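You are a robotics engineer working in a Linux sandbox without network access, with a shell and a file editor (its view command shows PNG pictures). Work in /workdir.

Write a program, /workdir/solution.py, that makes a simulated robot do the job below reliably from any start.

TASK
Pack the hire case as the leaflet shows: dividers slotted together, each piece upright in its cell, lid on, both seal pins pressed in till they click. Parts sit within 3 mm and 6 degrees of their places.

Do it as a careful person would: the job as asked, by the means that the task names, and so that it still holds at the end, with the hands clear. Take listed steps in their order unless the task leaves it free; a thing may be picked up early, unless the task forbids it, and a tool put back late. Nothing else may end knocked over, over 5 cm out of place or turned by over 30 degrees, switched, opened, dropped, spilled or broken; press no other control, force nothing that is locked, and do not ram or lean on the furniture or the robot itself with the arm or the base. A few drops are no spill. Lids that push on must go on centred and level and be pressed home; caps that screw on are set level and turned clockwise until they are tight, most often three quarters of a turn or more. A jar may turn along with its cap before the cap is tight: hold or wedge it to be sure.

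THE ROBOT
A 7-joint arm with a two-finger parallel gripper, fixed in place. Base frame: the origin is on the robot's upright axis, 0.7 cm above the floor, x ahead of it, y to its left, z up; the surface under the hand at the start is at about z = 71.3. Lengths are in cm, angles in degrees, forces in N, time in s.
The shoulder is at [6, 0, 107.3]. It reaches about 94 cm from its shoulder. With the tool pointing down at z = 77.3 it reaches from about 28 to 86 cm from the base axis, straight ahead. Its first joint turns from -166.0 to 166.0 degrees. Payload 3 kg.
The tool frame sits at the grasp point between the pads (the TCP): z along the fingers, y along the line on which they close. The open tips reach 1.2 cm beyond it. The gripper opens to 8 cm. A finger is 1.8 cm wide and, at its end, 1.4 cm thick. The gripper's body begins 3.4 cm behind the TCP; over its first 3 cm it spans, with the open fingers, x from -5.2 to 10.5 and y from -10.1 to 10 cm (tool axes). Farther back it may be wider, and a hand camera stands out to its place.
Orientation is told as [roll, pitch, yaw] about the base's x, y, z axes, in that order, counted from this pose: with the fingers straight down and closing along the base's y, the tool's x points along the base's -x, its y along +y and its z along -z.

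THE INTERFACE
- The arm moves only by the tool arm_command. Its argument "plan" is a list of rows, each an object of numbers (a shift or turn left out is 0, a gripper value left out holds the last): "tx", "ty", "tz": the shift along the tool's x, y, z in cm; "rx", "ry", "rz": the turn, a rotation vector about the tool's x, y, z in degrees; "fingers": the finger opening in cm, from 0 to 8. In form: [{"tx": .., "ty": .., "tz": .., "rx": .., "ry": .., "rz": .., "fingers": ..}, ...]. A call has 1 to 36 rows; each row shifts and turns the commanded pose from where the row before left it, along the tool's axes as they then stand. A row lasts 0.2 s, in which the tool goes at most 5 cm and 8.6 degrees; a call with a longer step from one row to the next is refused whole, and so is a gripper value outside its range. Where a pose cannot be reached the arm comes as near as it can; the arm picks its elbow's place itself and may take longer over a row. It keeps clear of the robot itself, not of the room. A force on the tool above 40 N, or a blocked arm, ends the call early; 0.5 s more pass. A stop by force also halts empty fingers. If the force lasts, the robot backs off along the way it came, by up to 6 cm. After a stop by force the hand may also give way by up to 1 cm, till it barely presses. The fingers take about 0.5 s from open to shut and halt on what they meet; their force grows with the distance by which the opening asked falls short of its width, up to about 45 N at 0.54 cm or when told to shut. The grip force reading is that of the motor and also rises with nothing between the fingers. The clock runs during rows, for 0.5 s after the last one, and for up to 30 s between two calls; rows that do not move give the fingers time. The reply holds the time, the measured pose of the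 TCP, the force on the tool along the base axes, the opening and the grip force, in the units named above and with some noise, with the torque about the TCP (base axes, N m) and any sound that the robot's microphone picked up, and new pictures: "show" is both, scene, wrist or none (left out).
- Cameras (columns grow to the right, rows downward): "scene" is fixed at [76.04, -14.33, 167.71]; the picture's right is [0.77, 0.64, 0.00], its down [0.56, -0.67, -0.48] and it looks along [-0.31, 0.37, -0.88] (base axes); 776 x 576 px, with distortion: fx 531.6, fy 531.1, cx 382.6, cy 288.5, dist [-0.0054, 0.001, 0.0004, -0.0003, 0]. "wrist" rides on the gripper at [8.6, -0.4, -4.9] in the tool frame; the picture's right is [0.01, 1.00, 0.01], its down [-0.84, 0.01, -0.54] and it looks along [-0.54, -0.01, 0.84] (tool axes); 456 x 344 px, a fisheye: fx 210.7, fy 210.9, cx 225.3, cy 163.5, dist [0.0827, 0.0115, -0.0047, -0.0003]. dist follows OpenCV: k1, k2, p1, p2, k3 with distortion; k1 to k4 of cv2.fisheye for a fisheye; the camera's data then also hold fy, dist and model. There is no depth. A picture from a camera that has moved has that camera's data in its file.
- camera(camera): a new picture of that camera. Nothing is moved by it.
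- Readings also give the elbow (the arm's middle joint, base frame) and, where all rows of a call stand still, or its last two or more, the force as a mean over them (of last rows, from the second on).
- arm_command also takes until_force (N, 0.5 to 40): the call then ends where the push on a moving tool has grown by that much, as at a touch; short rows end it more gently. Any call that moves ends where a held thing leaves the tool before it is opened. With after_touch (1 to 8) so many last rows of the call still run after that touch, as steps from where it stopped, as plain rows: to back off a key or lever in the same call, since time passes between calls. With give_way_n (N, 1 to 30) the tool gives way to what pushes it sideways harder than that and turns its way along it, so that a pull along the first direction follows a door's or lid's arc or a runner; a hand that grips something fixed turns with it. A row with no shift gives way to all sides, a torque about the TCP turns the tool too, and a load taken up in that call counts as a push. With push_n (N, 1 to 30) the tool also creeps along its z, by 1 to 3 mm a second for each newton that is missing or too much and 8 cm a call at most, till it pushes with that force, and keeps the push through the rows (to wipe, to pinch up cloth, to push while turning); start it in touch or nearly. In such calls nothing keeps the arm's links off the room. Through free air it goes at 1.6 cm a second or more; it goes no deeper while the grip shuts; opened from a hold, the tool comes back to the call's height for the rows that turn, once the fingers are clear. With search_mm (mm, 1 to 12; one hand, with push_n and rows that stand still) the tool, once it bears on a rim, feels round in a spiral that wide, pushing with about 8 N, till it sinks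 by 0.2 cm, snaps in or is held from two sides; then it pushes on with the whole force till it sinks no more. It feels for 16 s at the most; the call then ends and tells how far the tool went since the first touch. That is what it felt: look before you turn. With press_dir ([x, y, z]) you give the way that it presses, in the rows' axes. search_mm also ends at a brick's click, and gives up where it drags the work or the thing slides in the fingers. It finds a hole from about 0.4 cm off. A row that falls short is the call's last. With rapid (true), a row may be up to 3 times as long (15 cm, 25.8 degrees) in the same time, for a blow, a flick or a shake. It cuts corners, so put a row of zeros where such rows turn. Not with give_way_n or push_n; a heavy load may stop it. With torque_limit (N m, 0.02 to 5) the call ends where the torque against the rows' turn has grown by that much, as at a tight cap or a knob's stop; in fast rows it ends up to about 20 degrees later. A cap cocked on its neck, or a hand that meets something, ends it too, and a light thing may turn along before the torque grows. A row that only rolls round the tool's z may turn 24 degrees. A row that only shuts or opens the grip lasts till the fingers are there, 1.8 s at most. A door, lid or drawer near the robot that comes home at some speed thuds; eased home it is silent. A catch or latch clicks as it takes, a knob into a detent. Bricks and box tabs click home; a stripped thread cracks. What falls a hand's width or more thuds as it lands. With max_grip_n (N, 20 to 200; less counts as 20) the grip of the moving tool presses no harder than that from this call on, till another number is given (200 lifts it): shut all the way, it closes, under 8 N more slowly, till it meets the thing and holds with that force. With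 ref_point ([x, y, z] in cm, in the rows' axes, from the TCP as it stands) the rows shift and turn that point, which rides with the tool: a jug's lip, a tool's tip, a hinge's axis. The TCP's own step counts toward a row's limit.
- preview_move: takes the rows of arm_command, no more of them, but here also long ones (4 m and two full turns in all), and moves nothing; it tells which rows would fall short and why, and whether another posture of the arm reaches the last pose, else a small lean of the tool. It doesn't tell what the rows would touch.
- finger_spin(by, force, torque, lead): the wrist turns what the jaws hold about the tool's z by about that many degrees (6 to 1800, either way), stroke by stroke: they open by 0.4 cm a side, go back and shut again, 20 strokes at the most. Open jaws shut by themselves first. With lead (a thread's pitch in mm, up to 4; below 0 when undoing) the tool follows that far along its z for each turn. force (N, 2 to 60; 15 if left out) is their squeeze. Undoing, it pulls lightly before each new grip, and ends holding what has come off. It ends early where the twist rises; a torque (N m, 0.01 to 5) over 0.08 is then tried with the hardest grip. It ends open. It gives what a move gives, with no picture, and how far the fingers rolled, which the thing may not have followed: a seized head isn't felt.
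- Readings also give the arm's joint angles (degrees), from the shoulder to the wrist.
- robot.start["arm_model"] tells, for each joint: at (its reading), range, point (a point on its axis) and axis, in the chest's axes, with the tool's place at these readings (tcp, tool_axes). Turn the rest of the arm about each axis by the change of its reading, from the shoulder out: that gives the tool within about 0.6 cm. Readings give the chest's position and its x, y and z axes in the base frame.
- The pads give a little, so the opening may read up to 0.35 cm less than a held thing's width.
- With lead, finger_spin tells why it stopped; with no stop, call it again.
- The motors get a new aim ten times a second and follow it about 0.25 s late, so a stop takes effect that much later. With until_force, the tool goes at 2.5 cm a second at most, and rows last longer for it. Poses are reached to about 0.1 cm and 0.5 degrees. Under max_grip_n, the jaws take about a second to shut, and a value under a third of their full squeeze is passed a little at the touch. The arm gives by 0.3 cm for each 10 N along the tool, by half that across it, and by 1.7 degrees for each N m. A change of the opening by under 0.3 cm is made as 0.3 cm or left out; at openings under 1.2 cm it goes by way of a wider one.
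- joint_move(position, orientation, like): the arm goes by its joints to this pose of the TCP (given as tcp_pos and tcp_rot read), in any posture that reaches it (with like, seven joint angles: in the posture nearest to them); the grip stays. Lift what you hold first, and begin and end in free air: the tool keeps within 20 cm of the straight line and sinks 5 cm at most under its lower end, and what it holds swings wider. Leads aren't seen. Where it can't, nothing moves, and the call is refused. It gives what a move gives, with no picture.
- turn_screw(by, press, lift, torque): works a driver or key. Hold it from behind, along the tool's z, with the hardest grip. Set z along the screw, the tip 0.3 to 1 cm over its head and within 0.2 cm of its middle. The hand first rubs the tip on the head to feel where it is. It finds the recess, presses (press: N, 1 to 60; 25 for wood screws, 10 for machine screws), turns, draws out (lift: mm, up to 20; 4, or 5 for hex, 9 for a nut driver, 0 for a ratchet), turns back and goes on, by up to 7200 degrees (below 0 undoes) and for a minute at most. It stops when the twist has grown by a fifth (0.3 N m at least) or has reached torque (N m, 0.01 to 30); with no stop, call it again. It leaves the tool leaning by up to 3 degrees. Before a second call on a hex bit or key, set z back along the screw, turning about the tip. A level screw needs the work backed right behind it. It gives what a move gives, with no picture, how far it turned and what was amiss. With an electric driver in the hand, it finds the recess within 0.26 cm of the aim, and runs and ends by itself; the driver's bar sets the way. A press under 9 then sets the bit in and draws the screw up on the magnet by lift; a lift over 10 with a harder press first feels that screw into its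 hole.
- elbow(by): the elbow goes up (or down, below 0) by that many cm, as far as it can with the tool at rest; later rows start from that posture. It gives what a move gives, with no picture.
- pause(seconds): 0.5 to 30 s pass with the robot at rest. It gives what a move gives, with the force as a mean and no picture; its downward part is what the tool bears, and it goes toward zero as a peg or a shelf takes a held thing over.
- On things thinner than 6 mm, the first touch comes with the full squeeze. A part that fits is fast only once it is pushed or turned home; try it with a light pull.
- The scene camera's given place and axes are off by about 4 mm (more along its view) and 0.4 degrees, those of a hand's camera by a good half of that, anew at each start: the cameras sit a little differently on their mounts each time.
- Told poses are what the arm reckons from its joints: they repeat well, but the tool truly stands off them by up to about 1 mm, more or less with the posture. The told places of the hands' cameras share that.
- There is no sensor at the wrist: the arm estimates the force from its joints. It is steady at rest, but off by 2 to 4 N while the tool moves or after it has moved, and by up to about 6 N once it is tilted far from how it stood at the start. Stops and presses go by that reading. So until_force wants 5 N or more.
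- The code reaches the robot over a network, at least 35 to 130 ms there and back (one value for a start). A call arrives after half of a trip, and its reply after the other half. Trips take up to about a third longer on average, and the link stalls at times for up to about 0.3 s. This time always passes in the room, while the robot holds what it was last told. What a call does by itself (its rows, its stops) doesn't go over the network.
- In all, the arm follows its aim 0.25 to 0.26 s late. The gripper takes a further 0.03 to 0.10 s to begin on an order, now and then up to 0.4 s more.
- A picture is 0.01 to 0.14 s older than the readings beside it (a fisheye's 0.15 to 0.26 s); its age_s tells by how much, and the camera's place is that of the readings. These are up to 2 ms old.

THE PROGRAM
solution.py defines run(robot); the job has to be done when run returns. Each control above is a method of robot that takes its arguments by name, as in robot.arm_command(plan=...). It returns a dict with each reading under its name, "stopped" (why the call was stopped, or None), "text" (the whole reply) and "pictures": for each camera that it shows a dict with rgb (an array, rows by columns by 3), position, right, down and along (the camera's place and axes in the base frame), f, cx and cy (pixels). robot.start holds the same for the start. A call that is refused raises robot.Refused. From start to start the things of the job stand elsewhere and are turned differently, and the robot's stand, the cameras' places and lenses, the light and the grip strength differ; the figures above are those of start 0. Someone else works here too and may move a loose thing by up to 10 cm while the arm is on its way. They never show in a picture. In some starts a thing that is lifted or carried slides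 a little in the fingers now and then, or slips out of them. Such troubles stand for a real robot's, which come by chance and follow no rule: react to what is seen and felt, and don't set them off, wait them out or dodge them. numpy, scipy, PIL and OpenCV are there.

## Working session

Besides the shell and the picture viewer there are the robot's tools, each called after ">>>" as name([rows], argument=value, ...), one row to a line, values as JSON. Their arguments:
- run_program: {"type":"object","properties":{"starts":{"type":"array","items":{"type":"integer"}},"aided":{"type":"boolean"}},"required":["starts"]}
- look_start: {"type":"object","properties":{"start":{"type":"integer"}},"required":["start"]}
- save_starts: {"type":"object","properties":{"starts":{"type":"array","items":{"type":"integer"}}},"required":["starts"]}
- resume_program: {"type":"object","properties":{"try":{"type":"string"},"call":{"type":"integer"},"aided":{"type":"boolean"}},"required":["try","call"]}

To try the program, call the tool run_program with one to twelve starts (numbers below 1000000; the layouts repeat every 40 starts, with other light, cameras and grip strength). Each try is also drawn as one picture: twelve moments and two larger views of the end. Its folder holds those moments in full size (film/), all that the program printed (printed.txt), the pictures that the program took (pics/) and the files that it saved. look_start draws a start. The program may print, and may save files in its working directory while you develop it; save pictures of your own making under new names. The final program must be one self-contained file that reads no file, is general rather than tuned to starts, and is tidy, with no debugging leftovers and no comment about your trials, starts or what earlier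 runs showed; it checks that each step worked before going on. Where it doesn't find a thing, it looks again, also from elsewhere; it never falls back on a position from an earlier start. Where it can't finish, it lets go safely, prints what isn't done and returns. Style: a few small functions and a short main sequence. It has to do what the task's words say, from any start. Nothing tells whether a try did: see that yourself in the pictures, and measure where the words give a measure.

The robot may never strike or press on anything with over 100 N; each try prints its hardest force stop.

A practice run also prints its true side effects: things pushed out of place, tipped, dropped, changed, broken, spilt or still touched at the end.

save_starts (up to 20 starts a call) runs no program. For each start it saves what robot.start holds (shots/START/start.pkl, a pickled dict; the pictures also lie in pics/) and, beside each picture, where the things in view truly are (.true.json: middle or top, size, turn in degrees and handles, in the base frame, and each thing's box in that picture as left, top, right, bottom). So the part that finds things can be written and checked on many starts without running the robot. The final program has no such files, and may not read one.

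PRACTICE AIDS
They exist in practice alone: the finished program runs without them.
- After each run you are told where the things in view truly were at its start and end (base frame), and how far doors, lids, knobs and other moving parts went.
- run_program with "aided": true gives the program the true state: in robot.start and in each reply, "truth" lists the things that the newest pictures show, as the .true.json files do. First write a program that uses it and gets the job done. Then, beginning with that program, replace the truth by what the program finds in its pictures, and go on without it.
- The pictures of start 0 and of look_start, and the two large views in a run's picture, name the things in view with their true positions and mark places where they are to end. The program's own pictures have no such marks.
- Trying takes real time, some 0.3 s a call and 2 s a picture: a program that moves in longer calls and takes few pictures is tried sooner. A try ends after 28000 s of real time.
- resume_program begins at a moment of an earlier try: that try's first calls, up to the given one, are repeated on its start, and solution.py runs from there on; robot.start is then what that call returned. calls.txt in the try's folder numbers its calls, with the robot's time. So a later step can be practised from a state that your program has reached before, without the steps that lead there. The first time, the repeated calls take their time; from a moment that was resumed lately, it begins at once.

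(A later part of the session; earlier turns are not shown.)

```bash
cd /workdir && cat src/c_cups.py src/h_cups.py
```

```text
# ---------------------------------------------------------------- finding the pieces

@dataclass(frozen=True, eq=False)
class Kind:
    name: str
    height: float
    base: float         # radius at the foot
    belly: float        # radius over the foot's chamfer
    colour: np.ndarray
    contrast: float     # the step in that colour at its outline
    least: float        # the score at which it is worth fitting


VOTIVE = Kind("votive glass", 5.8, 2.1, 2.28, ORANGE, 0.3, 0.3)
SHOT = Kind("shot glass", 6.0, 2.0, 2.03, -LIGHT, 0.08, 0.14)
POT = Kind("sauce pot", 5.6, 1.95, 2.13, BLUE, 0.2, 0.3)
KINDS = (VOTIVE, POT, SHOT)
CUP_RADIUS = 2.32


@dataclass(eq=False)
class Cup:
    kind: Kind
    pose: Pose          # at the middle of its foot, with z towards its mouth
    support: float = 1.0


def cup_solid(kind, scale):
    return scale * np.vstack([ring(kind.base, 0.15), ring(CUP_RADIUS - 0.05, kind.height - 0.1)])


def wall_edges(eye, kind, scale, count):
    """The bounds of a cup's wall as seen from eyes in its frame, and which are on its outline."""
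    low, high = cup_solid(kind, scale)[[0, -1]]
    slope = (high - low)[0] / (high - low)[2]
    facing = np.arctan2(eye[..., 1:2], eye[..., :1])
    grazing = np.arccos(np.clip((low[0] + slope * eye[..., 2:]) / (norm(eye[..., :2])[..., None] + 1e-6), 0, 1))
    around = np.linspace(-np.pi, np.pi, count, endpoint=False) + 0 * facing
    near = np.where(np.abs(around) < grazing, 1.0, -1.0)
    up = np.linspace(0.1, 0.9, count // 3) + 0 * facing
    one = np.ones_like(up)
    angle = facing + np.concatenate([around, around, grazing * one, -grazing * one], -1)
    share = np.concatenate([0 * near, 1 + 0 * near, up, up], -1)
    by_angle = np.concatenate([near, -near, 0 * one, 0 * one], -1)
    by_share = np.concatenate([0 * near, 0 * near, one, -one], -1)
    angle, share = (np.stack([a, a + 0.01 * b], -1) for a, b in ((angle, by_angle), (share, by_share)))
    radius, _, z = np.moveaxis(low + share[..., None] * (high - low), -1, 0)
    over_foot, under_mouth = (eye - low)[..., 2:], (high - eye)[..., 2:]
    outline = np.concatenate([near * over_foot, near * under_mouth, grazing * one, grazing * one], -1) > 0
    return np.stack([radius * np.cos(angle), radius * np.sin(angle), z], -1), outline, by_share == 0


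def cup_model(kind, scale):
    """A cup shows its outline and, unless it is clear, a dark mouth."""
    solid = scale * np.vstack([ring(kind.base - 0.1), ring(kind.belly, 0.55), ring(CUP_RADIUS - 0.03, kind.height)])
    mouth = scale * edges_along(ring(2.0, kind.height), 0.25)

    def model(view, pose):
        looks_in = kind is not SHOT and pose.local(view.camera.p)[2] > kind.height + 6
        return [(silhouette(view, pose, [solid], 0.4), more(kind.colour))] + [(mouth, more(-LIGHT))] * int(looks_in)
    return model


def mouth_model(kind, scale):
    """A packed cup as seen from straight above."""
    rings = [(2.32, LIGHT + BLUE)] if kind is SHOT else [(2.4, kind.colour + LIGHT / 2), (2.0, -LIGHT)]
    parts = [(scale * edges_along(ring(radius, kind.height - 0.06), 0.3), more(colour)) for radius, colour in rings]
    return lambda view, pose: parts


def lying(point, yaw):
    """The pose of a round thing on its side: z towards the yaw, x up."""
    return Pose(point, turn(yaw * Z) @ np.array([Z, -Y, X]).T)


LYING = [lying(2.2 * Z - 2.9 * towards(yaw), yaw) for yaw in range(0, 180, 15)]


def cup_scores(views, kind, poses, scale, count=12):
    """How well the pictures fit such a cup in each of an array of poses.

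    Standing glass shows as faint edges of any contrast, lying glass as two dark lines.
    """
    places, axes = poses.p, np.broadcast_to(poses.R, poses.p.shape + (3,))
    total, weight = np.zeros(places.shape[:-1]), np.full(places.shape[:-1], 0.3)
    for view in views:
        eye = view.camera.p - places
        near = norm(flat(eye)) < np.minimum(1.1 * eye[..., 2], 27)
        near &= view.shows(view.project(places + 3 * axes[..., 2]))
        if not near.any():
            continue
        edges, outline, level = wall_edges(np.einsum("ni,nij->nj", eye[near], axes[near]), kind, scale, count)
        pixels, normals = edge_pixels(view, edges @ axes[near][:, None].swapaxes(2, 3) + places[near][:, None, None])
        trust = 25 / norm(eye[near])[:, None]
        across, shown = 2.2 * trust[..., None] * normals, view.shows(pixels) * trust ** 2
        image = cv2.GaussianBlur(view.colour @ kind.colour, (0, 0), 0.9) / kind.contrast
        if kind is SHOT and axes[..., 2, 2].max() < 0.5:
            lines = cv2.dilate(np.tanh(thin_lines(image) / 1.5), np.ones((3, 3)))
            steps = sample(lines, pixels + across / 2) - sample(lines, pixels - 2.5 * across)
            total[near] += (steps * shown)[~level].reshape(-1, 2, count // 3).mean(2).min(1)
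        else:
            steps = np.tanh(sample(image, pixels + across) - sample(image, pixels - across))
            if kind is SHOT:
                steps = 0.3 * steps + alignment(view, pixels, normals)
            total[near] += np.average(steps * shown, 1, outline | level & (kind is SHOT))
        weight[near] += shown.mean(1)
    return total / weight


def lean(pose):
    return np.degrees(np.arccos(np.clip(pose.R[2, 2], -1, 1)))


def on_its_side(pose):
    return 45 < lean(pose) < 135


def past_mat(point, mat, scale):
    return outside(*np.moveaxis(mat.local(point), -1, 0)[:2], scale * MAT_SIZE / 2)


def on_ground(point, mat, scale, margin=0.0):
    """The point below this one on the mat, widened by the margin, or on the table."""
    return flat(point) + (mat.p[2] - MAT_THICKNESS * (past_mat(point, mat, scale) > margin)) * Z


def standing(spots, mat, scale, margin=0.0):
    """The poses of cups on the spots: on the mat, widened by the margin, leaning on its edge or on the table."""
    past, foot = past_mat(spots, mat, scale), 1.9 * scale
    out = unit(np.stack([past_mat(spots + 0.01 * axis, mat, scale) - past for axis in (X, Y, Z)], -1))
    past = (past - margin)[..., None]
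    sine = MAT_THICKNESS / (np.abs(past) + foot) * (past > 0) * (past < foot)
    tilts = Rotation.from_rotvec((np.cross(Z, out) * np.arcsin(sine)).reshape(-1, 3)).as_matrix()
    heights = mat.p[2] - MAT_THICKNESS * (past > 0) + foot * sine
    return Pose(flat(spots) + heights * Z, tilts.reshape(spots.shape + (3,)))


def nearest_views(views, point, count):
    showing = [view for view in views if view.shows(view.project(point))] or views
    return sorted(showing, key=lambda view: norm(view.camera.p - point))[:count]


def reverse(pose, kind, scale):
    """The pose of a cup that takes up the same room the other way round."""
    return pose.nudged([0, 0, scale * kind.height, 180, 0, 0])


def looks_closed(views, kind, pose, scale):
    """Whether most views show an even disc where the cup's mouth should be."""
    disc = pose(scale * np.vstack([ring(radius, kind.height, int(12 * radius)) for radius in (0.5, 1.1, 1.7)]))
    shades = [np.percentile(sample(view.colour, view.project(disc)) @ LIGHT, [10, 90]) for view in views]
    return kind is not SHOT and np.median(np.ptp(shades, axis=1)) < 0.18


def fit_glass(views, poses, scale):
    """The best fit of a standing clear glass among poses(steps), for small steps in three measures."""
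    score, step = maximise(lambda steps: cup_scores(views, SHOT, poses(steps), scale, 30), (0.3, 0.3, 0.3), 80, 4)
    return Cup(SHOT, poses(step), score)


def fit_standing(views, kind, pose, mat, scale):
    """The best fit of a cup that stands near the pose, maybe leaning on the mat's edge or upside down."""
    def nearby(steps):
        return standing(pose.p + steps, mat, scale, steps[..., 2].clip(-0.5, 0.5))

    views, model = nearest_views(views, pose([0, 0, 3]), 4), cup_model(kind, scale)
    if kind is SHOT:
        return fit_glass(views, nearby, scale)
    fit = refine(views, pose, model, (0.6, 0.6, 0.3, 7, 7), (6, 4, 3, 2))
    if not 5 < lean(fit.pose) < 25 or not -0.8 < past_mat(fit.pose.p, mat, scale) < 2.6:
        fit = refine(views, Pose(on_ground(fit.pose([0, 0, 4]), mat, scale)), model, (0.3, 0.3), (3, 2))
    upside_down = looks_closed(views[:3], kind, fit.pose, scale)
    return Cup(kind, reverse(fit.pose, kind, scale) if upside_down else fit.pose, fit.support)


def fit_lying(views, kind, pose, scale):
    """The better fit of a lying cup, facing either way."""
    guesses = [way @ Pose(z * Z) for way in (pose, reverse(pose, kind, scale)) for z in (0, 1, -1)]
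    fit = best_fit(views, guesses, cup_model(kind, scale), (0.2, 0.6, 0.6, 7, 2), (6, 4, 3, 2))
    return Cup(kind, fit.pose, fit.support)


def apart(pose, other):
    """The distance between the middles of two cups."""
    return norm(flat(pose([0, 0, 3]) - other([0, 0, 3])))


def kind_by_colour(view, pose):
    wall = pose(np.vstack([ring(1.8, z, 8) for z in (2.5, 3.7, 4.9)]))
    tint = np.median(sample(view.colour, view.project(wall)), 0) - view.usual
    return VOTIVE if tint @ ORANGE > 0.22 else POT if tint @ BLUE > 0.23 else SHOT


def cup_hints(views, kind, layers, scale):
    """The cups of a kind that the pictures may show in any of some grids of poses, the plainest first."""
    scores = np.array([cup_scores(views, kind, poses, scale) for poses in layers])
    score, best = scores.max(0), scores.argmax(0)
    peaks = np.argwhere((score == ndimage.maximum_filter(score, 7)) & (score > kind.least))
    for peak in sorted(map(tuple, peaks), key=lambda peak: -score[peak])[:100]:
        poses = layers[best[peak]]
        pose = Pose(poses.p[peak], np.broadcast_to(poses.R, score.shape + (3, 3))[peak])
        if any(kind_by_colour(view, pose) is kind for view in nearest_views(views, pose.p, 2)):
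            yield Cup(kind, pose, score[peak])


def lying_hints(views, kind, spots, scale):
    yield from cup_hints(views, kind, [attitude.shifted(spots) for attitude in LYING], scale)


def find_cups(views, spots, mat, scale):
    """The standing cups on a grid of spots, the plainest first."""
    found, cups = [], []
    for kind in KINDS:
        for hint in cup_hints(views, kind, [standing(spots, mat, scale)], scale):
            if all(apart(cup.pose, hint.pose) > 3.6 for cup in found if cup.support > 0.45):
                cup = fit_standing(views, kind, hint.pose, mat, scale)
                found.append(cup if kind is SHOT else replace(cup, support=0.6 * cup.support + 0.4 * hint.support))
    for cup in sorted(found, key=lambda cup: -cup.support):
        if cup.support > 0.25 and all(apart(other.pose, cup.pose) > 3.8 for other in cups):
            cups.append(cup)
    return cups


# ---------------------------------------------------------------- step 3: the pieces

CUP_PLACES = ([(VOTIVE, x, 0) for x in (-9, -3, 3, 9)] + [(SHOT, x, y) for y in (6, -6) for x in (-3, 3)]
              + [(POT, x, y) for y in (6, -6) for x in (-9, 9)])
PLAIN = 0.39        # the support from which there is no doubt about a cup
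TABLE_SPOTS = ((-30, -15), (-8, -17), (14, -17), (36, -17), (36, 6), (16, 8), (-8, 8))
OUTER_SPOTS = ((8, 17), (30, 19), (48, 18), (48, 0), (47, -19), (24, -7))


def examine_cup(bench, hint):
    """The cup that close views make of a doubtful one, or None. A lying one is looked at from both ends as well."""
    kind, scale, middle = hint.kind, bench.scale, bench.ground(hint.pose([0, 0, 3 * (lean(hint.pose) > 45)]))
    views = [bench.look_at(middle + 2 * Z, 21, yaw, 25) for yaw in (-60, 45, 150)]
    cups = [fit_standing(views, kind, Pose(middle), bench.mat, scale)]
    if kind is SHOT:
        other_way = fit_glass(views, lambda steps: reverse(cups[0].pose, kind, scale).shifted(flat(steps)), scale)
        cups.append(replace(other_way, support=other_way.support - 0.04))
    for lain in islice(lying_hints(views, kind, middle + grid(*[np.arange(-3, 3, 0.3)] * 2), scale), 1):
        cups.append(fit_lying(views, kind, lain.pose, scale))
    print("  examined", kind.name, bench.case.local(middle)[:2], round(lean(hint.pose)), round(hint.support, 2), [(round(lean(c.pose)), round(wrap(heading(c.pose.R[:, 2]) - bench.case.yaw)), round(float(c.support), 2)) for c in cups])  #D
    cups = [cup for cup in cups if cup.support > (0.38 if lean(cup.pose) > 45 else 0.28)]
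    cup = max(cups, key=lambda cup: cup.support, default=None)
    if cup and on_its_side(cup.pose):
        ends = [Pose(cup.pose([0, 0, 3]), turn((heading(cup.pose.R[:, 2]) + yaw) * Z)) for yaw in (0, 180)]
        cup = fit_lying(views + [bench.look_along(end, 21, 42) for end in ends], kind, cup.pose, scale)
        print("  ends", bench.case.local(cup.pose.p), round(lean(cup.pose)), round(wrap(heading(cup.pose.R[:, 2]) - bench.case.yaw)), round(float(cup.support), 2))  #D
        return cup if cup.support > 0.42 else None
    return cup


def collect_cups(bench, views):
    """Lists the loose cups, with doubtful and lying ones while some are missing. Returns whether all are there."""
    scale, complete = bench.scale, True
    spots = bench.case(grid(np.arange(-40, 56, 0.4), np.arange(-27, 28, 0.4), -0.2))
    upright, bench.cups = find_cups(views, spots, bench.mat, scale), []
    for kind in KINDS:
        missing = 4 - sum(packed is kind for packed, _, _ in bench.packed)
        hints = chain([cup for cup in upright if cup.kind is kind], islice(lying_hints(views, kind, spots, scale), 12))
        others = [cup for cup in upright if cup.kind is not kind and cup.support > PLAIN]
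        while missing and (cup := next(hints, None)):
            loose = outside(*bench.case.local(cup.pose([0, 0, 3]))[:2], scale * RIM) > 1
            if loose and all(apart(cup.pose, other.pose) > 3.8 for other in others + bench.cups):
                if cup.support > PLAIN and lean(cup.pose) < 45 or (cup := examine_cup(bench, cup)):
                    bench.cups.append(cup)
                    missing -= cup.support > PLAIN
        complete &= not missing
    print("cups", [(c.kind.name[:2], *bench.case.local(c.pose.p)[:2].round(1).tolist(), round(lean(c.pose)), round(float(c.support), 2)) for c in bench.cups])  #D
    return complete


def survey_cups(bench):
    views = []
    for spots in (TABLE_SPOTS, OUTER_SPOTS):
        views += [bench.look_at(bench.at(x, y).p, 27) for x, y in spots]
        if collect_cups(bench, views):
            break


def survey_table(bench):
    survey_cups(bench)
    survey_pins(bench, 2)


def side_grip(x, z, yaw, pitch):
    """The tool's pose in the frame of a round thing on its side; at yaw 0 the pitch leans the hand towards +z."""
    return Pose(np.array([x, 0, z]), lying(X, 0).R.T @ hand(yaw, pitch))


def standing_grasps(cup, scale):
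    """Grasps of the part that stands out of the case. A leaning hand reaches farther, most when it stays short."""
    lowest = scale * (RIM[2] - FLOOR) + 0.25
    for pitch, short in [(pitch, 0) for pitch in (0, 15, -15, 28, -28, 40)] + [(44, 0.4), (48, 0.8), (54, 1.3)]:
        height = lowest + TIP * np.cos(np.radians(pitch)) + FINGER_WIDTH / 2 * np.sin(np.radians(abs(pitch)))
        cost = abs(pitch) / 12 + 3 * short + DETOUR * (short > 1)
        for yaw, slack in product(range(0, 360, 15), (2.6, 1.0)):
            grip = Pose((height - short / 2) * Z + short * towards(yaw), hand(yaw, pitch))
            yield Grasp(cup.pose, grip, 2 * scale * CUP_RADIUS, slack, cost, cup)


def lying_grasps(cup, scale, in_the_open):
    """Grasps of a lying cup. A hand that leans far over its mouth can stand it up; any other can only move it."""
    righting = [(0, 52, 6), (180, -30, 6.5), (180, -20, 7.5)] * int(in_the_open)
    moving = [(yaw, pitch, DETOUR + abs(pitch) / 20) for yaw, pitch in product((0, 180), (0, 20, -15, 40, 55))]
    for (yaw, pitch, cost), slack in product(righting + moving, (2.6, 1.0)):
        grip = side_grip(0.2, scale * cup.kind.height - 1.8, yaw, pitch)
        yield Grasp(cup.pose, grip, 2 * scale * (CUP_RADIUS - 0.1), slack, cost, cup)


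def laying_grasps(cup, scale):
    """Grasps of a cup that is upside down, by which it can be laid on its side."""
    for yaw, slack in product(range(0, 360, 15), (2.6, 1.0)):
        frame = cup.pose.nudged([0, 0, 0, 0, 0, yaw])
        yield Grasp(frame, side_grip(0.2, 2.0, 0, -30), 2 * scale * (CUP_RADIUS - 0.1), slack, DETOUR, cup)


def cup_grasps(bench, cup):
    """Which end of a lying cup is its foot is sure only where nothing hides that end."""
    if not on_its_side(cup.pose):
        return (standing_grasps if lean(cup.pose) < 90 else laying_grasps)(cup, bench.scale)
    cloud = bench.obstacles(but=cup)
    return lying_grasps(cup, bench.scale, norm(cloud - cup.pose([0, 0, -1.5]) - 2 * Z).min() > 2)


def choose_cup(bench, kind):
    """The handiest grasp of a cup of this kind or, where there is no room for any, of the nearest other cup."""
    if not any(cup.kind is kind for cup in bench.cups):
        survey_table(bench)
    wanted = [cup for cup in bench.cups if cup.kind is kind]
    if not wanted:
        raise Trouble(f"no {kind.name} is to be seen")
    with suppress(NoRoom):
        return bench.choose([grasp for cup in wanted for grasp in cup_grasps(bench, cup)], 1.2)
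    others = {cup: min(apart(cup.pose, one.pose) for one in wanted) for cup in bench.cups if cup not in wanted}
    return bench.choose([replace(grasp, cost=grasp.cost + distance / 2)
                         for cup, distance in others.items() if distance < 16 for grasp in cup_grasps(bench, cup)], 1.2)


def pick_cup(bench, grasp):
    """Closes on a cup after a look whether it is still there."""
    kind = grasp.thing.kind
    view = bench.look_from(bench.above(grasp.pose, 13), fingers=grasp.opening)
    if kind is SHOT and not on_its_side(grasp.frame):
        fit = fit_glass([view], lambda steps: grasp.frame.shifted(flat(steps)), bench.scale)
    else:
        level = (0, 0.3, 0.3) if on_its_side(grasp.frame) else (0.3, 0.3)
        fit = refine([view], grasp.frame, cup_model(kind, bench.scale), level, (5, 3, 2))
    print(kind.name, bench.case.local(grasp.frame.p), round(lean(grasp.frame)), "grasp", polar(grasp.pose)[[1, 3, 4, 5]].round(), grasp.slack, "relook", (fit.pose.p - grasp.frame.p)[:2], round(fit.support, 2))  #D
    if fit.support < 0.22 or norm(fit.pose.p - grasp.frame.p) > 0.7:
        raise Trouble(f"the {kind.name} has moved")
    bench.take(replace(grasp, frame=fit.pose))
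    bench.cups.remove(grasp.thing)
    bench.draw_in(kind.height if on_its_side(grasp.frame) else CUP_RADIUS)


def take_cup(bench, kind):
    """Gets a cup of this kind into the hand, first standing it up or clearing the way where that is needed."""
    for _ in range(8):
        grasp = choose_cup(bench, kind)
        pick_cup(bench, grasp)
        upright, detour = lean(grasp.frame) < 45, grasp.cost >= DETOUR
        if grasp.thing.kind is kind and upright and not detour:
            return bench.lift()
        attitude = LYING[0] if detour and not upright else Pose(0 * Z)
        place = bench.put_aside(list(islice(cup_grasps(bench, replace(grasp.thing, pose=attitude)), 0, 6, 2)))
        cup = examine_cup(bench, replace(grasp.thing, pose=place))
        bench.cups = bench.cups + [cup] if cup else []
    raise Trouble(f"no {kind.name} can be made to stand ready")


def diagonal(bench, grasp, foot):
    """The grasp, moved to a cup in a cell and turned so that the fingers come between its neighbours."""
    across = heading(grasp.grip.R[:, 1]) - bench.case.yaw
    frames = [Pose(foot + 0.5 * Z, turn((yaw - across) * Z)) for yaw in (45, 135, 225, 315)]
    best = bench.choose([replace(grasp, frame=frame, slack=1.2) for frame in frames], 1.0, -0.4)
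    return replace(best, frame=Pose(foot, best.frame.R))


def bring_cup(bench, kind, x, y):
    take_cup(bench, kind)
    put = diagonal(bench, bench.held, bench.at(x, y, FLOOR).p)
    bench.go(bench.above(put.pose, 13), lowest=13)
    if bench.set_down(put.frame) > 2:
        raise Trouble(f"the {kind.name} doesn't go into its cell")
    bench.release()


def cup_is_in(bench, kind, x, y):
    """Looks into a cell and centres the cup that stands there."""
    for tolerance in (0.14, 0.16, 0.19, 0.23, 0.28):
        view = bench.look_at(bench.at(x, y, kind.height).p, 17, polar(bench.arm.aim)[3], 0)
        bench.track_case([view])
        cell = bench.at(x, y, FLOOR)
        guesses = [cell] + [cell.shifted(0.45 * towards(yaw)) for yaw in range(0, 360, 60)]
        fit = best_fit([view], guesses, mouth_model(kind, bench.scale), (0.3, 0.3), (4, 3, 2))
        rim = edge_pixels(view, fit.pose(bench.scale * edges_along(ring(CUP_RADIUS, kind.height - 0.06), 0.2)))
        print("  seen", cell.local(fit.pose.p)[:2], round(fit.support, 2), round(alignment(view, *rim).mean(), 2))  #D
        if fit.support + alignment(view, *rim).mean() < 1.1:
            return False
        bench.packed.add((kind, x, y))
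        if norm(fit.pose.p - cell.p) < tolerance:
            return True
        grasp = diagonal(bench, next(cup_grasps(bench, Cup(kind, fit.pose))), fit.pose.p)
        bench.go(grasp.pose.shifted(4 * Z), fingers=grasp.opening)
        bench.take(grasp)
        bench.set_down(Pose(cell.p, grasp.frame.R))
        bench.release()
    raise Trouble(f"the {kind.name} doesn't stay in the middle of its cell")


def pack_cups(bench):
    survey_cups(bench)
    for place in CUP_PLACES:
        persist(bench, bring_cup, cup_is_in, *place)
```

```bash
cd /workdir && cat src/a_base.py src/a_fit.py
```

```text
"""Packs the hire case: dividers, twelve pieces, the lid and both seal pins.

Lengths are in cm and angles in degrees. The parts' sizes are nominal ones; they are
multiplied by a scale that is measured on the case.
"""
from contextlib import suppress
from dataclasses import dataclass, field, replace
from functools import cached_property, partial
from itertools import chain, islice, product

import cv2
import numpy as np
from scipy import ndimage
from scipy.optimize import least_squares
from scipy.spatial.transform import Rotation

X, Y, Z = np.eye(3)

# The robot.
DOWN = np.diag([-1.0, 1.0, -1.0])
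SHOULDER = np.array([6.0, 0.0, 107.3])
WRIST_BEHIND, WRIST_ASIDE, WRIST_REACH = 20.7, 8.8, (21.5, 71.5)
YAW_RANGE = (-95.0, 185.0)      # in which the hand turns easily, against the arm's heading
TIP, FINGER_WIDTH, FINGER_THICKNESS = 1.2, 1.8, 1.4
ROUGH_WORK_HEIGHT = 72.5        # only where the search begins

# The parts. The case's frame lies on the mat under its middle, with x along the case.
MAT_SIZE, MAT_THICKNESS = np.array([84.8, 33.6]), 0.6
CELL, WALL, FLOOR = 6.0, 0.3, 0.4
RIM = np.array([12.15, 9.15, 4.4])
LEDGE = np.array([12.75, 9.75, 3.2])
LUG = np.array([15.8, 1.5, 3.2])
HOLE_X, HOLE_RADIUS = 14.65, 0.4


class Trouble(Exception):
    """A step didn't work out."""


class NoRoom(Trouble):
    """The hand can't get to a thing as it is."""


class OutOfReach(Trouble):
    """The arm can't follow a move in its present posture."""


# ---------------------------------------------------------------- geometry

def unit(v):
    return v / np.maximum(np.linalg.norm(v, axis=-1, keepdims=True), 1e-9)


def norm(v):
    return np.linalg.norm(v, axis=-1)


def flat(v):
    return v * [1.0, 1.0, 0.0]


def turn(vector):
    """The matrix of a rotation vector."""
    return cv2.Rodrigues(np.radians(np.asarray(vector, float)))[0]


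def turn_vector(matrix):
    return Rotation.from_matrix(matrix).as_rotvec(degrees=True)


def swing(a, b):
    """The shortest rotation vector that takes direction a to direction b."""
    axis = np.cross(a, b)
    return unit(axis) * np.degrees(np.arctan2(norm(axis), a @ b))


def heading(v):
    return np.degrees(np.arctan2(v[1], v[0]))


def towards(yaw):
    return turn(yaw * Z)[:, 0]


def wrap(angle, period=360.0):
    return (angle + period / 2) % period - period / 2


@dataclass
class Pose:
    """A place and axes; pose @ pose composes, pose(points) maps points out of the frame."""
    p: np.ndarray
    R: np.ndarray = field(default_factory=lambda: np.eye(3))

    def __call__(self, points):
        return self.p + np.asarray(points) @ self.R.swapaxes(-1, -2)

    def __matmul__(self, other):
        return Pose(self(other.p), self.R @ other.R)

    def local(self, points):
        return (points - self.p) @ self.R

    def inverse(self):
        return Pose(-self.p @ self.R, self.R.T)

    def shifted(self, by):
        return Pose(self.p + by, self.R)

    def nudged(self, step):
        """Shifted by step[:3] and turned by step[3:6], in its own axes."""
        return self @ Pose(np.asarray(step[:3], float), turn(step[3:6]))

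    def step_to(self, other):
        """The step by which this pose is nudged to the other."""
        return np.r_[self.local(other.p), turn_vector(self.R.T @ other.R)]

    @property
    def yaw(self):
        return heading(self.R[:, 0])


def grid(xs, ys, z=0.0):
    """Points on a level plane, as rows (y) by columns (x) by 3."""
    x, y = np.meshgrid(xs, ys)
    return np.stack([x, y, np.full(x.shape, z)], -1)


# ---------------------------------------------------------------- pictures

def sample(image, pixels):
    """The image's values at pixels of any shape, interpolated."""
    spots = pixels.reshape(-1, 2).astype(np.float32)
    padded = np.pad(spots, ((0, -len(spots) % 512 or 512), (0, 0))).reshape(-1, 512, 2)
    values = cv2.remap(image, padded, None, cv2.INTER_LINEAR, borderMode=cv2.BORDER_REPLICATE)
    values = values.reshape((-1,) + image.shape[2:])[:len(spots)]
    return values.reshape(pixels.shape[:-1] + image.shape[2:])


def thin_lines(image):
    """How far narrow bright marks stand out from what is round them."""
    return cv2.morphologyEx(image, cv2.MORPH_TOPHAT, np.ones((9, 9)))


class View:
    """A picture with its camera. Colours are logarithms, so that light only adds to them."""

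    def __init__(self, picture, mount=None, tool=None, opening=None):
        self.data, self.tool = picture, tool
        self.mount = np.zeros(6) if mount is None else mount
        axes = np.array([picture["right"], picture["down"], picture["along"]]).T
        self.told = Pose(np.array(picture["position"]), Rotation.from_matrix(axes).as_matrix())
        self.colour = cv2.GaussianBlur(np.log(picture["rgb"].astype(np.float32) + 12), (0, 0), 0.6)
        self.clear = self._clear_pixels(opening)
        self.usual = np.median(self.colour[self.clear > 0], 0)

    @property
    def camera(self):
        return self.told.nudged(self.mount)

    @cached_property
    def grain(self):
        """The direction of the edge at each pixel, however faint it is, as a vector at twice its normal's angle."""
        dx, dy = (cv2.Scharr(self.colour @ LIGHT, -1, *order) for order in ((1, 0), (0, 1)))
        tensor = cv2.GaussianBlur(np.dstack([dx * dx - dy * dy, 2 * dx * dy, dx * dx + dy * dy]), (0, 0), 0.7)
        return tensor[..., :2] / (tensor[..., 2:] + 2 * np.median(tensor[self.clear > 0, 2]) + 1e-9)

    def project(self, points):
        x, y, z = np.moveaxis(self.camera.local(points), -1, 0)
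        data, k = self.data, self.data["dist"]
        r = np.hypot(x, y) + 1e-9
        if data["model"] == "fisheye":
            t = np.minimum(np.arctan2(r, z), 1.5)
            gain = t * np.polyval([k[3], k[2], k[1], k[0], 1], t * t) / r
        else:
            t = np.minimum(r / np.maximum(z, 1e-3), 1.5)
            gain = t * np.polyval([k[4], k[1], k[0], 1], t * t) / r
        return np.stack([data["f"] * gain * x + data["cx"], data["fy"] * gain * y + data["cy"]], -1)

    def shows(self, pixels):
        return sample(self.clear, pixels) > 0.99

    def blot(self, mask, points):
        """Zeroes the mask where the convex hull of the points appears."""
        hull = cv2.convexHull(np.round(self.project(points)).astype(np.int32))
        cv2.fillConvexPoly(mask, hull, 0)

    def _clear_pixels(self, opening):
        """1 where the picture shows the room: not its border, its black corners or the hand."""
        dark = cv2.blur(self.data["rgb"].max(2), (5, 5)) < 12
        patches = ndimage.label(dark)[0]
        corners = patches[[0, 0, -1, -1], [0, -1, 0, -1]]
        mask = np.float32(~(dark & np.isin(patches, corners)))
        if self.tool is not None:
            for solid in hand_solids(opening):
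                self.blot(mask, self.tool(solid))
        return cv2.erode(mask, np.ones((9, 9)), borderValue=0)


def box_corners(xs, ys, zs):
    return np.array(list(product(xs, ys, zs)), float)


def hand_solids(opening):
    """Convex pieces of the fingers and of the palm, in the tool's frame."""
    solids = [box_corners((-2.4, 2.4), (y, y + 2), (-3.4, -7)) for y in range(-10, 10, 2)]
    for side in (-1, 1):
        inner = opening / 2 - 0.1
        tip = box_corners((-1, 1), side * (inner + np.array([0, 1.7])), (TIP, -0.9))
        root = box_corners((-1.2, 1.2), side * (inner + np.array([0, 2.9])), (-2.4, -3.8))
        solids += [tip, np.vstack([tip[1::2], root])]
    return solids


# ---------------------------------------------------------------- the arm

def hand(yaw, pitch=0.0):
    """The tool's axes with the camera facing yaw; pitch raises the camera's side."""
    return turn(yaw * Z) @ turn(pitch * Y) @ DOWN


def outward(point):
    return heading(point - SHOULDER)


def polar(pose):
    """A tool pose as heading, radius, height, the hand's own yaw and its lean."""
    azimuth = outward(pose.p)
    axes = turn(-azimuth * Z) @ pose.R
    lean = swing(-Z, axes[:, 2])
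    middle = np.mean(YAW_RANGE)
    yaw = wrap(heading(-(turn(-lean) @ axes)[:, 0]) - middle) + middle
    return np.array([azimuth, norm(flat(pose.p - SHOULDER)), pose.p[2], yaw, *lean[:2]])


def from_polar(values):
    azimuth, radius, height, yaw, *lean = values
    return Pose(flat(SHOULDER) + radius * towards(azimuth) + height * Z,
                turn(azimuth * Z) @ turn([*lean, 0]) @ hand(yaw))


def stretch(pose):
    """The distance from the shoulder to the wrist."""
    along = pose.R[:, 2]
    behind = pose.p - WRIST_BEHIND * along - SHOULDER
    return norm(behind - WRIST_ASIDE * unit(behind - (behind @ along) * along))


def forearm(pose, aside=0.0):
    """Roughly the forearm's axes: x along it and z upward."""
    return turn((outward(pose.p) + aside) * Z) @ turn((105 - 1.1 * stretch(pose)) * Y)


def strain(pose):
    """How awkward a pose is for the arm: 0 in the middle of its ranges, infinite beyond them."""
    yaw, length = polar(pose)[3], stretch(pose)
    if not WRIST_REACH[0] < length < WRIST_REACH[1]:
        return np.inf
    overturned = max(YAW_RANGE[0] - yaw, yaw - YAW_RANGE[1], 0)
    bent_back = max(pose.R[:, 2] @ forearm(pose)[:, 2] + 0.15, 0)
    return overturned / 10 + 2.5 * bent_back + abs(yaw - np.mean(YAW_RANGE)) / 400


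def within_reach(pose):
    """The pose, moved towards or away from the robot as far as the arm's length asks."""
    out = towards(outward(pose.p))
    for _ in range(60):
        excess = stretch(pose) - np.clip(stretch(pose), *WRIST_REACH)
        if abs(excess) < 0.01:
            break
        pose = pose.shifted(-excess * out)
    return pose


def straight(start, end, step):
    """Poses along a straight line, one for each row."""
    spin = turn_vector(start.R.T @ end.R)
    count = int(max(norm(end.p - start.p) / step, norm(spin) / min(8.0, 8 * step))) + 1
    return [Pose(start.p + t * (end.p - start.p), start.R @ turn(t * spin))
            for t in np.arange(1, count + 1) / count]


def sweep(start, end):
    """Poses on an arc round the robot, on which the last joint stays in its range."""
    a, b = polar(start), polar(end)
    change = b - a
    way = norm([np.radians(change[0]) * max(a[1], b[1]), change[1], change[2]])
    spin = abs(change[0] + change[3]) + norm(change[4:])
    count = int(max(way / 4.4, spin / 7.8)) + 1
    knots = [within_reach(from_polar(a + change * i / count)) for i in range(1, count)]
    return [pose for p, q in zip([start] + knots, knots + [end]) for pose in straight(p, q, 4.9)]


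def rows_through(poses):
    names = ("tx", "ty", "tz", "rx", "ry", "rz")
    return [dict(zip(names, a.step_to(b).tolist())) for a, b in zip(poses, poses[1:])]


def squeeze(width):
    """The opening to ask for in order to hold a thing of this width."""
    return max(0.4 * width - 0.1, 0.03)


class Arm:
    """Moves the tool by absolute poses and keeps the latest readings."""

    def __init__(self, robot):
        self.robot = robot
        self.mount = np.zeros(6)        # correction of the hand camera's told pose
        self._read(robot.start)
        self.aim = self.pose
        self.eye = self.pose.local(np.array(robot.start["pictures"]["wrist"]["position"]))

    def _read(self, reply):
        self.reply, self.opening, self.force = reply, reply["width"], np.array(reply["ft_force"])
        turned = Rotation.from_euler("xyz", reply["tcp_rot"], degrees=True).as_matrix()
        self.pose = Pose(np.array(reply["tcp_pos"], float), turned @ DOWN)

    def _command(self, name, **arguments):
        try:
            self._read(getattr(self.robot, name)(**arguments))
        except self.robot.Refused as refusal:
            raise Trouble(str(refusal)) from refusal

    def view(self):
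        return View(self.reply["pictures"]["wrist"], self.mount, self.pose, self.opening)

    def follow(self, poses, fingers=None, show="none", until_force=None):
        """Runs through the poses. Returns False where a touch, as asked for, ended that early."""
        guard = {"until_force": until_force} if until_force else {}
        for first in range(0, len(poses), 36):
            start, part = self.aim, poses[first:first + 36]
            rows = rows_through([start] + part)
            if fingers is not None:
                rows[0]["fingers"] = float(np.clip(fingers, 0, 8))
            self._command("arm_command", plan=rows, show="none" if poses[first + 36:] else show, **guard)
            self.aim = part[-1]
            if "as much as was asked" in (self.reply["stopped"] or ""):
                way = unit(self.aim.p - start.p)
                nearest = min([start] + part, key=lambda pose: norm(pose.step_to(self.pose)))
                self.aim = nearest.shifted((self.pose.p - nearest.p) @ way * way)
                return False
            self._check_stop()
        return True

    def trim(self):
        """Draws the reckoned aim towards the measured pose; for an arm at rest in free air."""
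        error = self.aim.step_to(self.pose)
        self.aim = self.aim.nudged(error if norm(error[:3]) > 0.3 or norm(error[3:]) > 1 else 0.3 * error)

    def grip(self, *openings):
        """Moves the fingers through the openings, one for each row."""
        rows = [{"fingers": float(min(opening, 8))} for opening in openings + openings[-1:] * 2]
        self._command("arm_command", plan=rows)
        self._check_stop()

    def close_on(self, width):
        """Comes up to a thing of this width before squeezing it, so that the pads don't strike it."""
        near = width + 0.05
        squeezes = np.arange(near, max(squeeze(width) + 0.3, near - 1), -0.32)
        self.grip(*np.arange(near, self.opening - 0.3, 0.6)[::-1], near, *squeezes, squeeze(width))

    def _check_stop(self):
        if self.reply["stopped"] or "out of reach" in self.reply["text"]:
            self.aim = self.pose
            raise Trouble(self.reply["stopped"]) if self.reply["stopped"] else OutOfReach("a pose is out of reach")

    def feel(self, pose, force=7, step=0.5):
        """Goes slowly towards the pose. Returns whether it got there without meeting anything."""
        return self.follow(straight(self.aim, pose, step), until_force=force)

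    def shift(self, by, step=0.7):
        self.follow(straight(self.aim, self.aim.shifted(by), step))

    def sink(self, depth, force=6, step=0.2):
        """Goes down until it meets something, by the depth at most. Returns whether it did."""
        return not self.feel(self.aim.shifted(-depth * Z), force, step)

    def is_wound_up(self):
        return abs(self.reply["joint angles"][2]) > 80

    def unwind(self, pose):
        """Goes to the pose with the elbow over the arm's line again; the hand needs room for that."""
        angles = Rotation.from_matrix(pose.R @ DOWN).as_euler("xyz", degrees=True)
        self._command("joint_move", position=pose.p.tolist(), orientation=angles.tolist(),
                      like=[float(outward(pose.p)), 0, 0, 110, 0, 70, 0])
        self.aim = self.pose

    def route(self, pose, height):
        """Poses that lead up to the height, across and down to the pose."""
        if norm(flat(pose.p - self.aim.p)) < 1.5 and norm(turn_vector(self.aim.R.T @ pose.R)) < 5:
            return straight(self.aim, pose, 2.5)
        up = within_reach(self.aim.shifted(max(height - self.aim.p[2], 0) * Z))
        over = within_reach(pose.shifted(max(height - pose.p[2], 0) * Z))
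        return straight(self.aim, up, 2.5) + sweep(up, over) + straight(over, pose, 2.0)

    def can_follow(self, poses):
        knots = poses[::-(len(poses) // 36 + 1)][::-1]
        with suppress(self.robot.Refused):
            return "would fall short" not in self.robot.preview_move(plan=rows_through([self.aim] + knots))
        return False

    def vantages(self, target, distance, yaw, slant):
        """Poses whose camera looks down on the target, those nearest to the yaw and slant first."""
        for extra, aside, ahead in product((0, 8, -8, 16, -16, 24, 32, 40), (0, 30, -30), (28, 38, 18)):
            facing = outward(target) + yaw + aside
            ray = turn(facing * Z) @ turn(-(slant + extra) * Y) @ -Z
            axes = hand(facing, ahead - slant - extra)
            yield Pose(target - distance * ray - axes @ self.eye, axes)


# ---------------------------------------------------------------- fitting models to pictures
# An edge is a pair of close points, directed so that the thing lies to its left.

GREEN = np.array([-0.4, 1.0, -0.6], np.float32)
RED = np.array([1.0, -1.0, 0.0], np.float32)
BLUE = np.array([-0.5, -0.5, 1.0], np.float32)
ORANGE = np.array([1.0, -0.5, -0.5], np.float32)
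LIGHT = np.full(3, 1 / 3, np.float32)
TAN = LIGHT / 2 + ORANGE


def more(colour):
    """The contrast of a thing that has more of this colour than what is beside it."""
    return lambda steps, zoom: steps @ colour


def differs(steps, zoom):
    """The contrast of a thing of any colour."""
    return norm(steps) / np.sqrt(3)


def stripe(colour, width):
    """The contrast of a narrow face whose middle runs along the edge."""
    def contrast(steps, zoom):
        rise, half = steps @ colour, round(2 * np.clip(width * zoom, 2, 8))
        return np.sqrt(np.roll(rise, half, 1).clip(0) * np.roll(-rise, -half, 1).clip(0))
    return contrast


def edges_along(corners, spacing):
    """Edges at even distances along a chain of points."""
    corners = np.asarray(corners, float)
    way = np.r_[0, np.cumsum(norm(np.diff(corners, axis=0)))]
    count = max(round(way[-1] / spacing), 1)
    at = (np.arange(count)[:, None] + [0.5, 0.52]) * way[-1] / count
    return np.stack([np.interp(at, way, column) for column in corners.T], -1)


def ring(radius, z=0.0, count=36):
    angles = np.linspace(0, 2 * np.pi, count + 1)
    return np.c_[radius * np.cos(angles), radius * np.sin(angles), np.full(count + 1, z)]


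def rectangle(x, y, z):
    return np.array([[x, -y, z], [x, y, z], [-x, y, z], [-x, -y, z], [x, -y, z]])


def both_ends(edges):
    return np.vstack([edges, edges * [-1, -1, 1]])


def silhouette(view, pose, solids, spacing):
    """The edges round the picture of a thing that is made of convex solids."""
    hulls = [solid[cv2.convexHull(np.float32(view.project(pose(solid))), None, True, False)[:, 0]]
             for solid in solids]
    parts = [unhidden(view, pose, edges_along(np.vstack([hull, hull[:1]]), spacing),
                      [pose(other) for other in hulls if other is not hull]) for hull in hulls]
    return np.vstack(parts)


def unhidden(view, pose, edges, solids):
    """Those of a thing's edges that the solids don't cover."""
    mask = np.ones_like(view.clear)
    for solid in solids:
        view.blot(mask, solid)
    return edges[sample(mask, view.project(pose(edges[:, 0]))) > 0.99]


def edge_pixels(view, edges):
    """Where edges appear, and their normals towards the thing."""
    ends = view.project(edges)
    along = unit(ends[..., 1, :] - ends[..., 0, :])
    return ends[..., 0, :], along[..., ::-1] * [1, -1]


def alignment(view, pixels, normals):
    """From 1 where the picture has edges with these normals to -1 where its edges run across them."""
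    return np.real(sample(view.grain, pixels) @ [1, -1j] * (normals @ [1, 1j]) ** 2)


def find_edges(view, edges, contrast, span):
    """The best step in colour within span pixels of each edge: pixels, normals and strengths."""
    pixels, normals = edge_pixels(view, edges)
    offsets = np.arange(-span - 5, span + 5.1, 0.25)
    line = pixels[:, None] + offsets[:, None] * normals[:, None]
    aside = normals[:, None, ::-1] * [1, -1]
    colours = np.mean([sample(view.colour, line + k * aside) for k in (-1, 0, 1)], 0)
    zoom = view.data["f"] * np.sum(1 / norm(edges[:, 0] - view.told.p)) / max(len(edges), 1)
    steps = contrast(ndimage.gaussian_filter1d(colours[:, 6:] - colours[:, :-6], 1.0, axis=1), zoom)
    before, here, after, offsets = steps[:, 16:-18], steps[:, 17:-17], steps[:, 18:-16], offsets[20:-20]
    peaks = np.where((here >= before) & (here > after), np.maximum(here, 0), 0)
    best = np.arange(len(edges)), np.argmax(np.sqrt(peaks) / (1 + (offsets / span) ** 2), 1)
    bend = np.minimum(before - 2 * here + after, -1e-9)
    found = offsets[best[1]] + np.clip((before - after) / bend, -1, 1)[best] / 8
    return pixels + found[:, None] * normals, normals, peaks[best]


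@dataclass
class Fit:
    pose: Pose
    growth: float       # the thing's size against the model's
    support: float      # the share of the edges in view that are where the model has them


def refine(views, pose, model, doubt, spans=(5, 3, 2)):
    """Moves a model until its edges meet those in the pictures.

    model(view, pose) lists (edges, contrast). doubt tells how unsure the start is: three shifts
    and three turns in the thing's axes, then, if wanted, its growth and the hand camera's mount.
    """
    doubt = np.pad(np.array(doubt, float), (0, 13 - len(doubt)))
    spread = np.diag(doubt)[:, doubt > 0]
    mount, first_mount = views[0].mount, views[0].mount.copy()

    def apply(free):
        values = spread @ free
        mount[:] = first_mount + values[7:]
        return pose.nudged(values), 1 + values[6]

    def misses(free):
        placed, growth = apply(free)
        return np.concatenate([np.sum((view.project(placed(points * growth)) - pixels) * normals, 1)
                               for view, points, pixels, normals in matches])

    def cost(free):
        miss = misses(free) / (0.25 * span)
        return np.r_[np.sign(miss) * np.sqrt(np.log1p(miss ** 2)), free]

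    free = np.zeros(spread.shape[1])
    for span in spans:
        (placed, growth), matches, in_view = apply(free), [], 0
        for view in views:
            parts, slack = [], np.clip(20 / norm(view.camera.p - placed.p), 1, 2)
            for edges, contrast in model(view, placed):
                edges = edges[view.shows(view.project(placed(edges[:, 0] * growth)))]
                pixels, normals, strength = find_edges(view, placed(edges * growth), contrast, slack * span)
                parts.append([values[strength > 0.03] for values in (edges[:, 0], pixels, normals / slack)])
                in_view += len(edges)
            matches.append((view, *map(np.vstack, zip(*parts))))
        free = least_squares(cost, free, method="lm", ftol=1e-3).x
    return Fit(*apply(free), np.sum(np.abs(misses(free)) < 0.9) / max(in_view, 12))


def best_fit(views, guesses, model, doubt, spans):
    return max((refine(views, guess, model, doubt, spans) for guess in guesses), key=lambda fit: fit.support)


def maximise(score, spread, count, rounds):
    """A narrowing random search round zero, for a score of many guesses at once. Returns the best score and guess."""
    random, kept = np.random.default_rng(0), min(count // 10, 20)
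    guesses = spread * random.normal(size=(count, len(spread)))
    for share in np.geomspace(0.4, 0.02, rounds):
        scores = score(guesses)
        best = guesses[np.argsort(-scores)[:kept]]
        changes = share * random.normal(size=(12 * kept, len(spread))) * spread
        guesses = np.vstack([best, np.repeat(best, 12, 0) + changes])
    return scores.max(), best[0]
```

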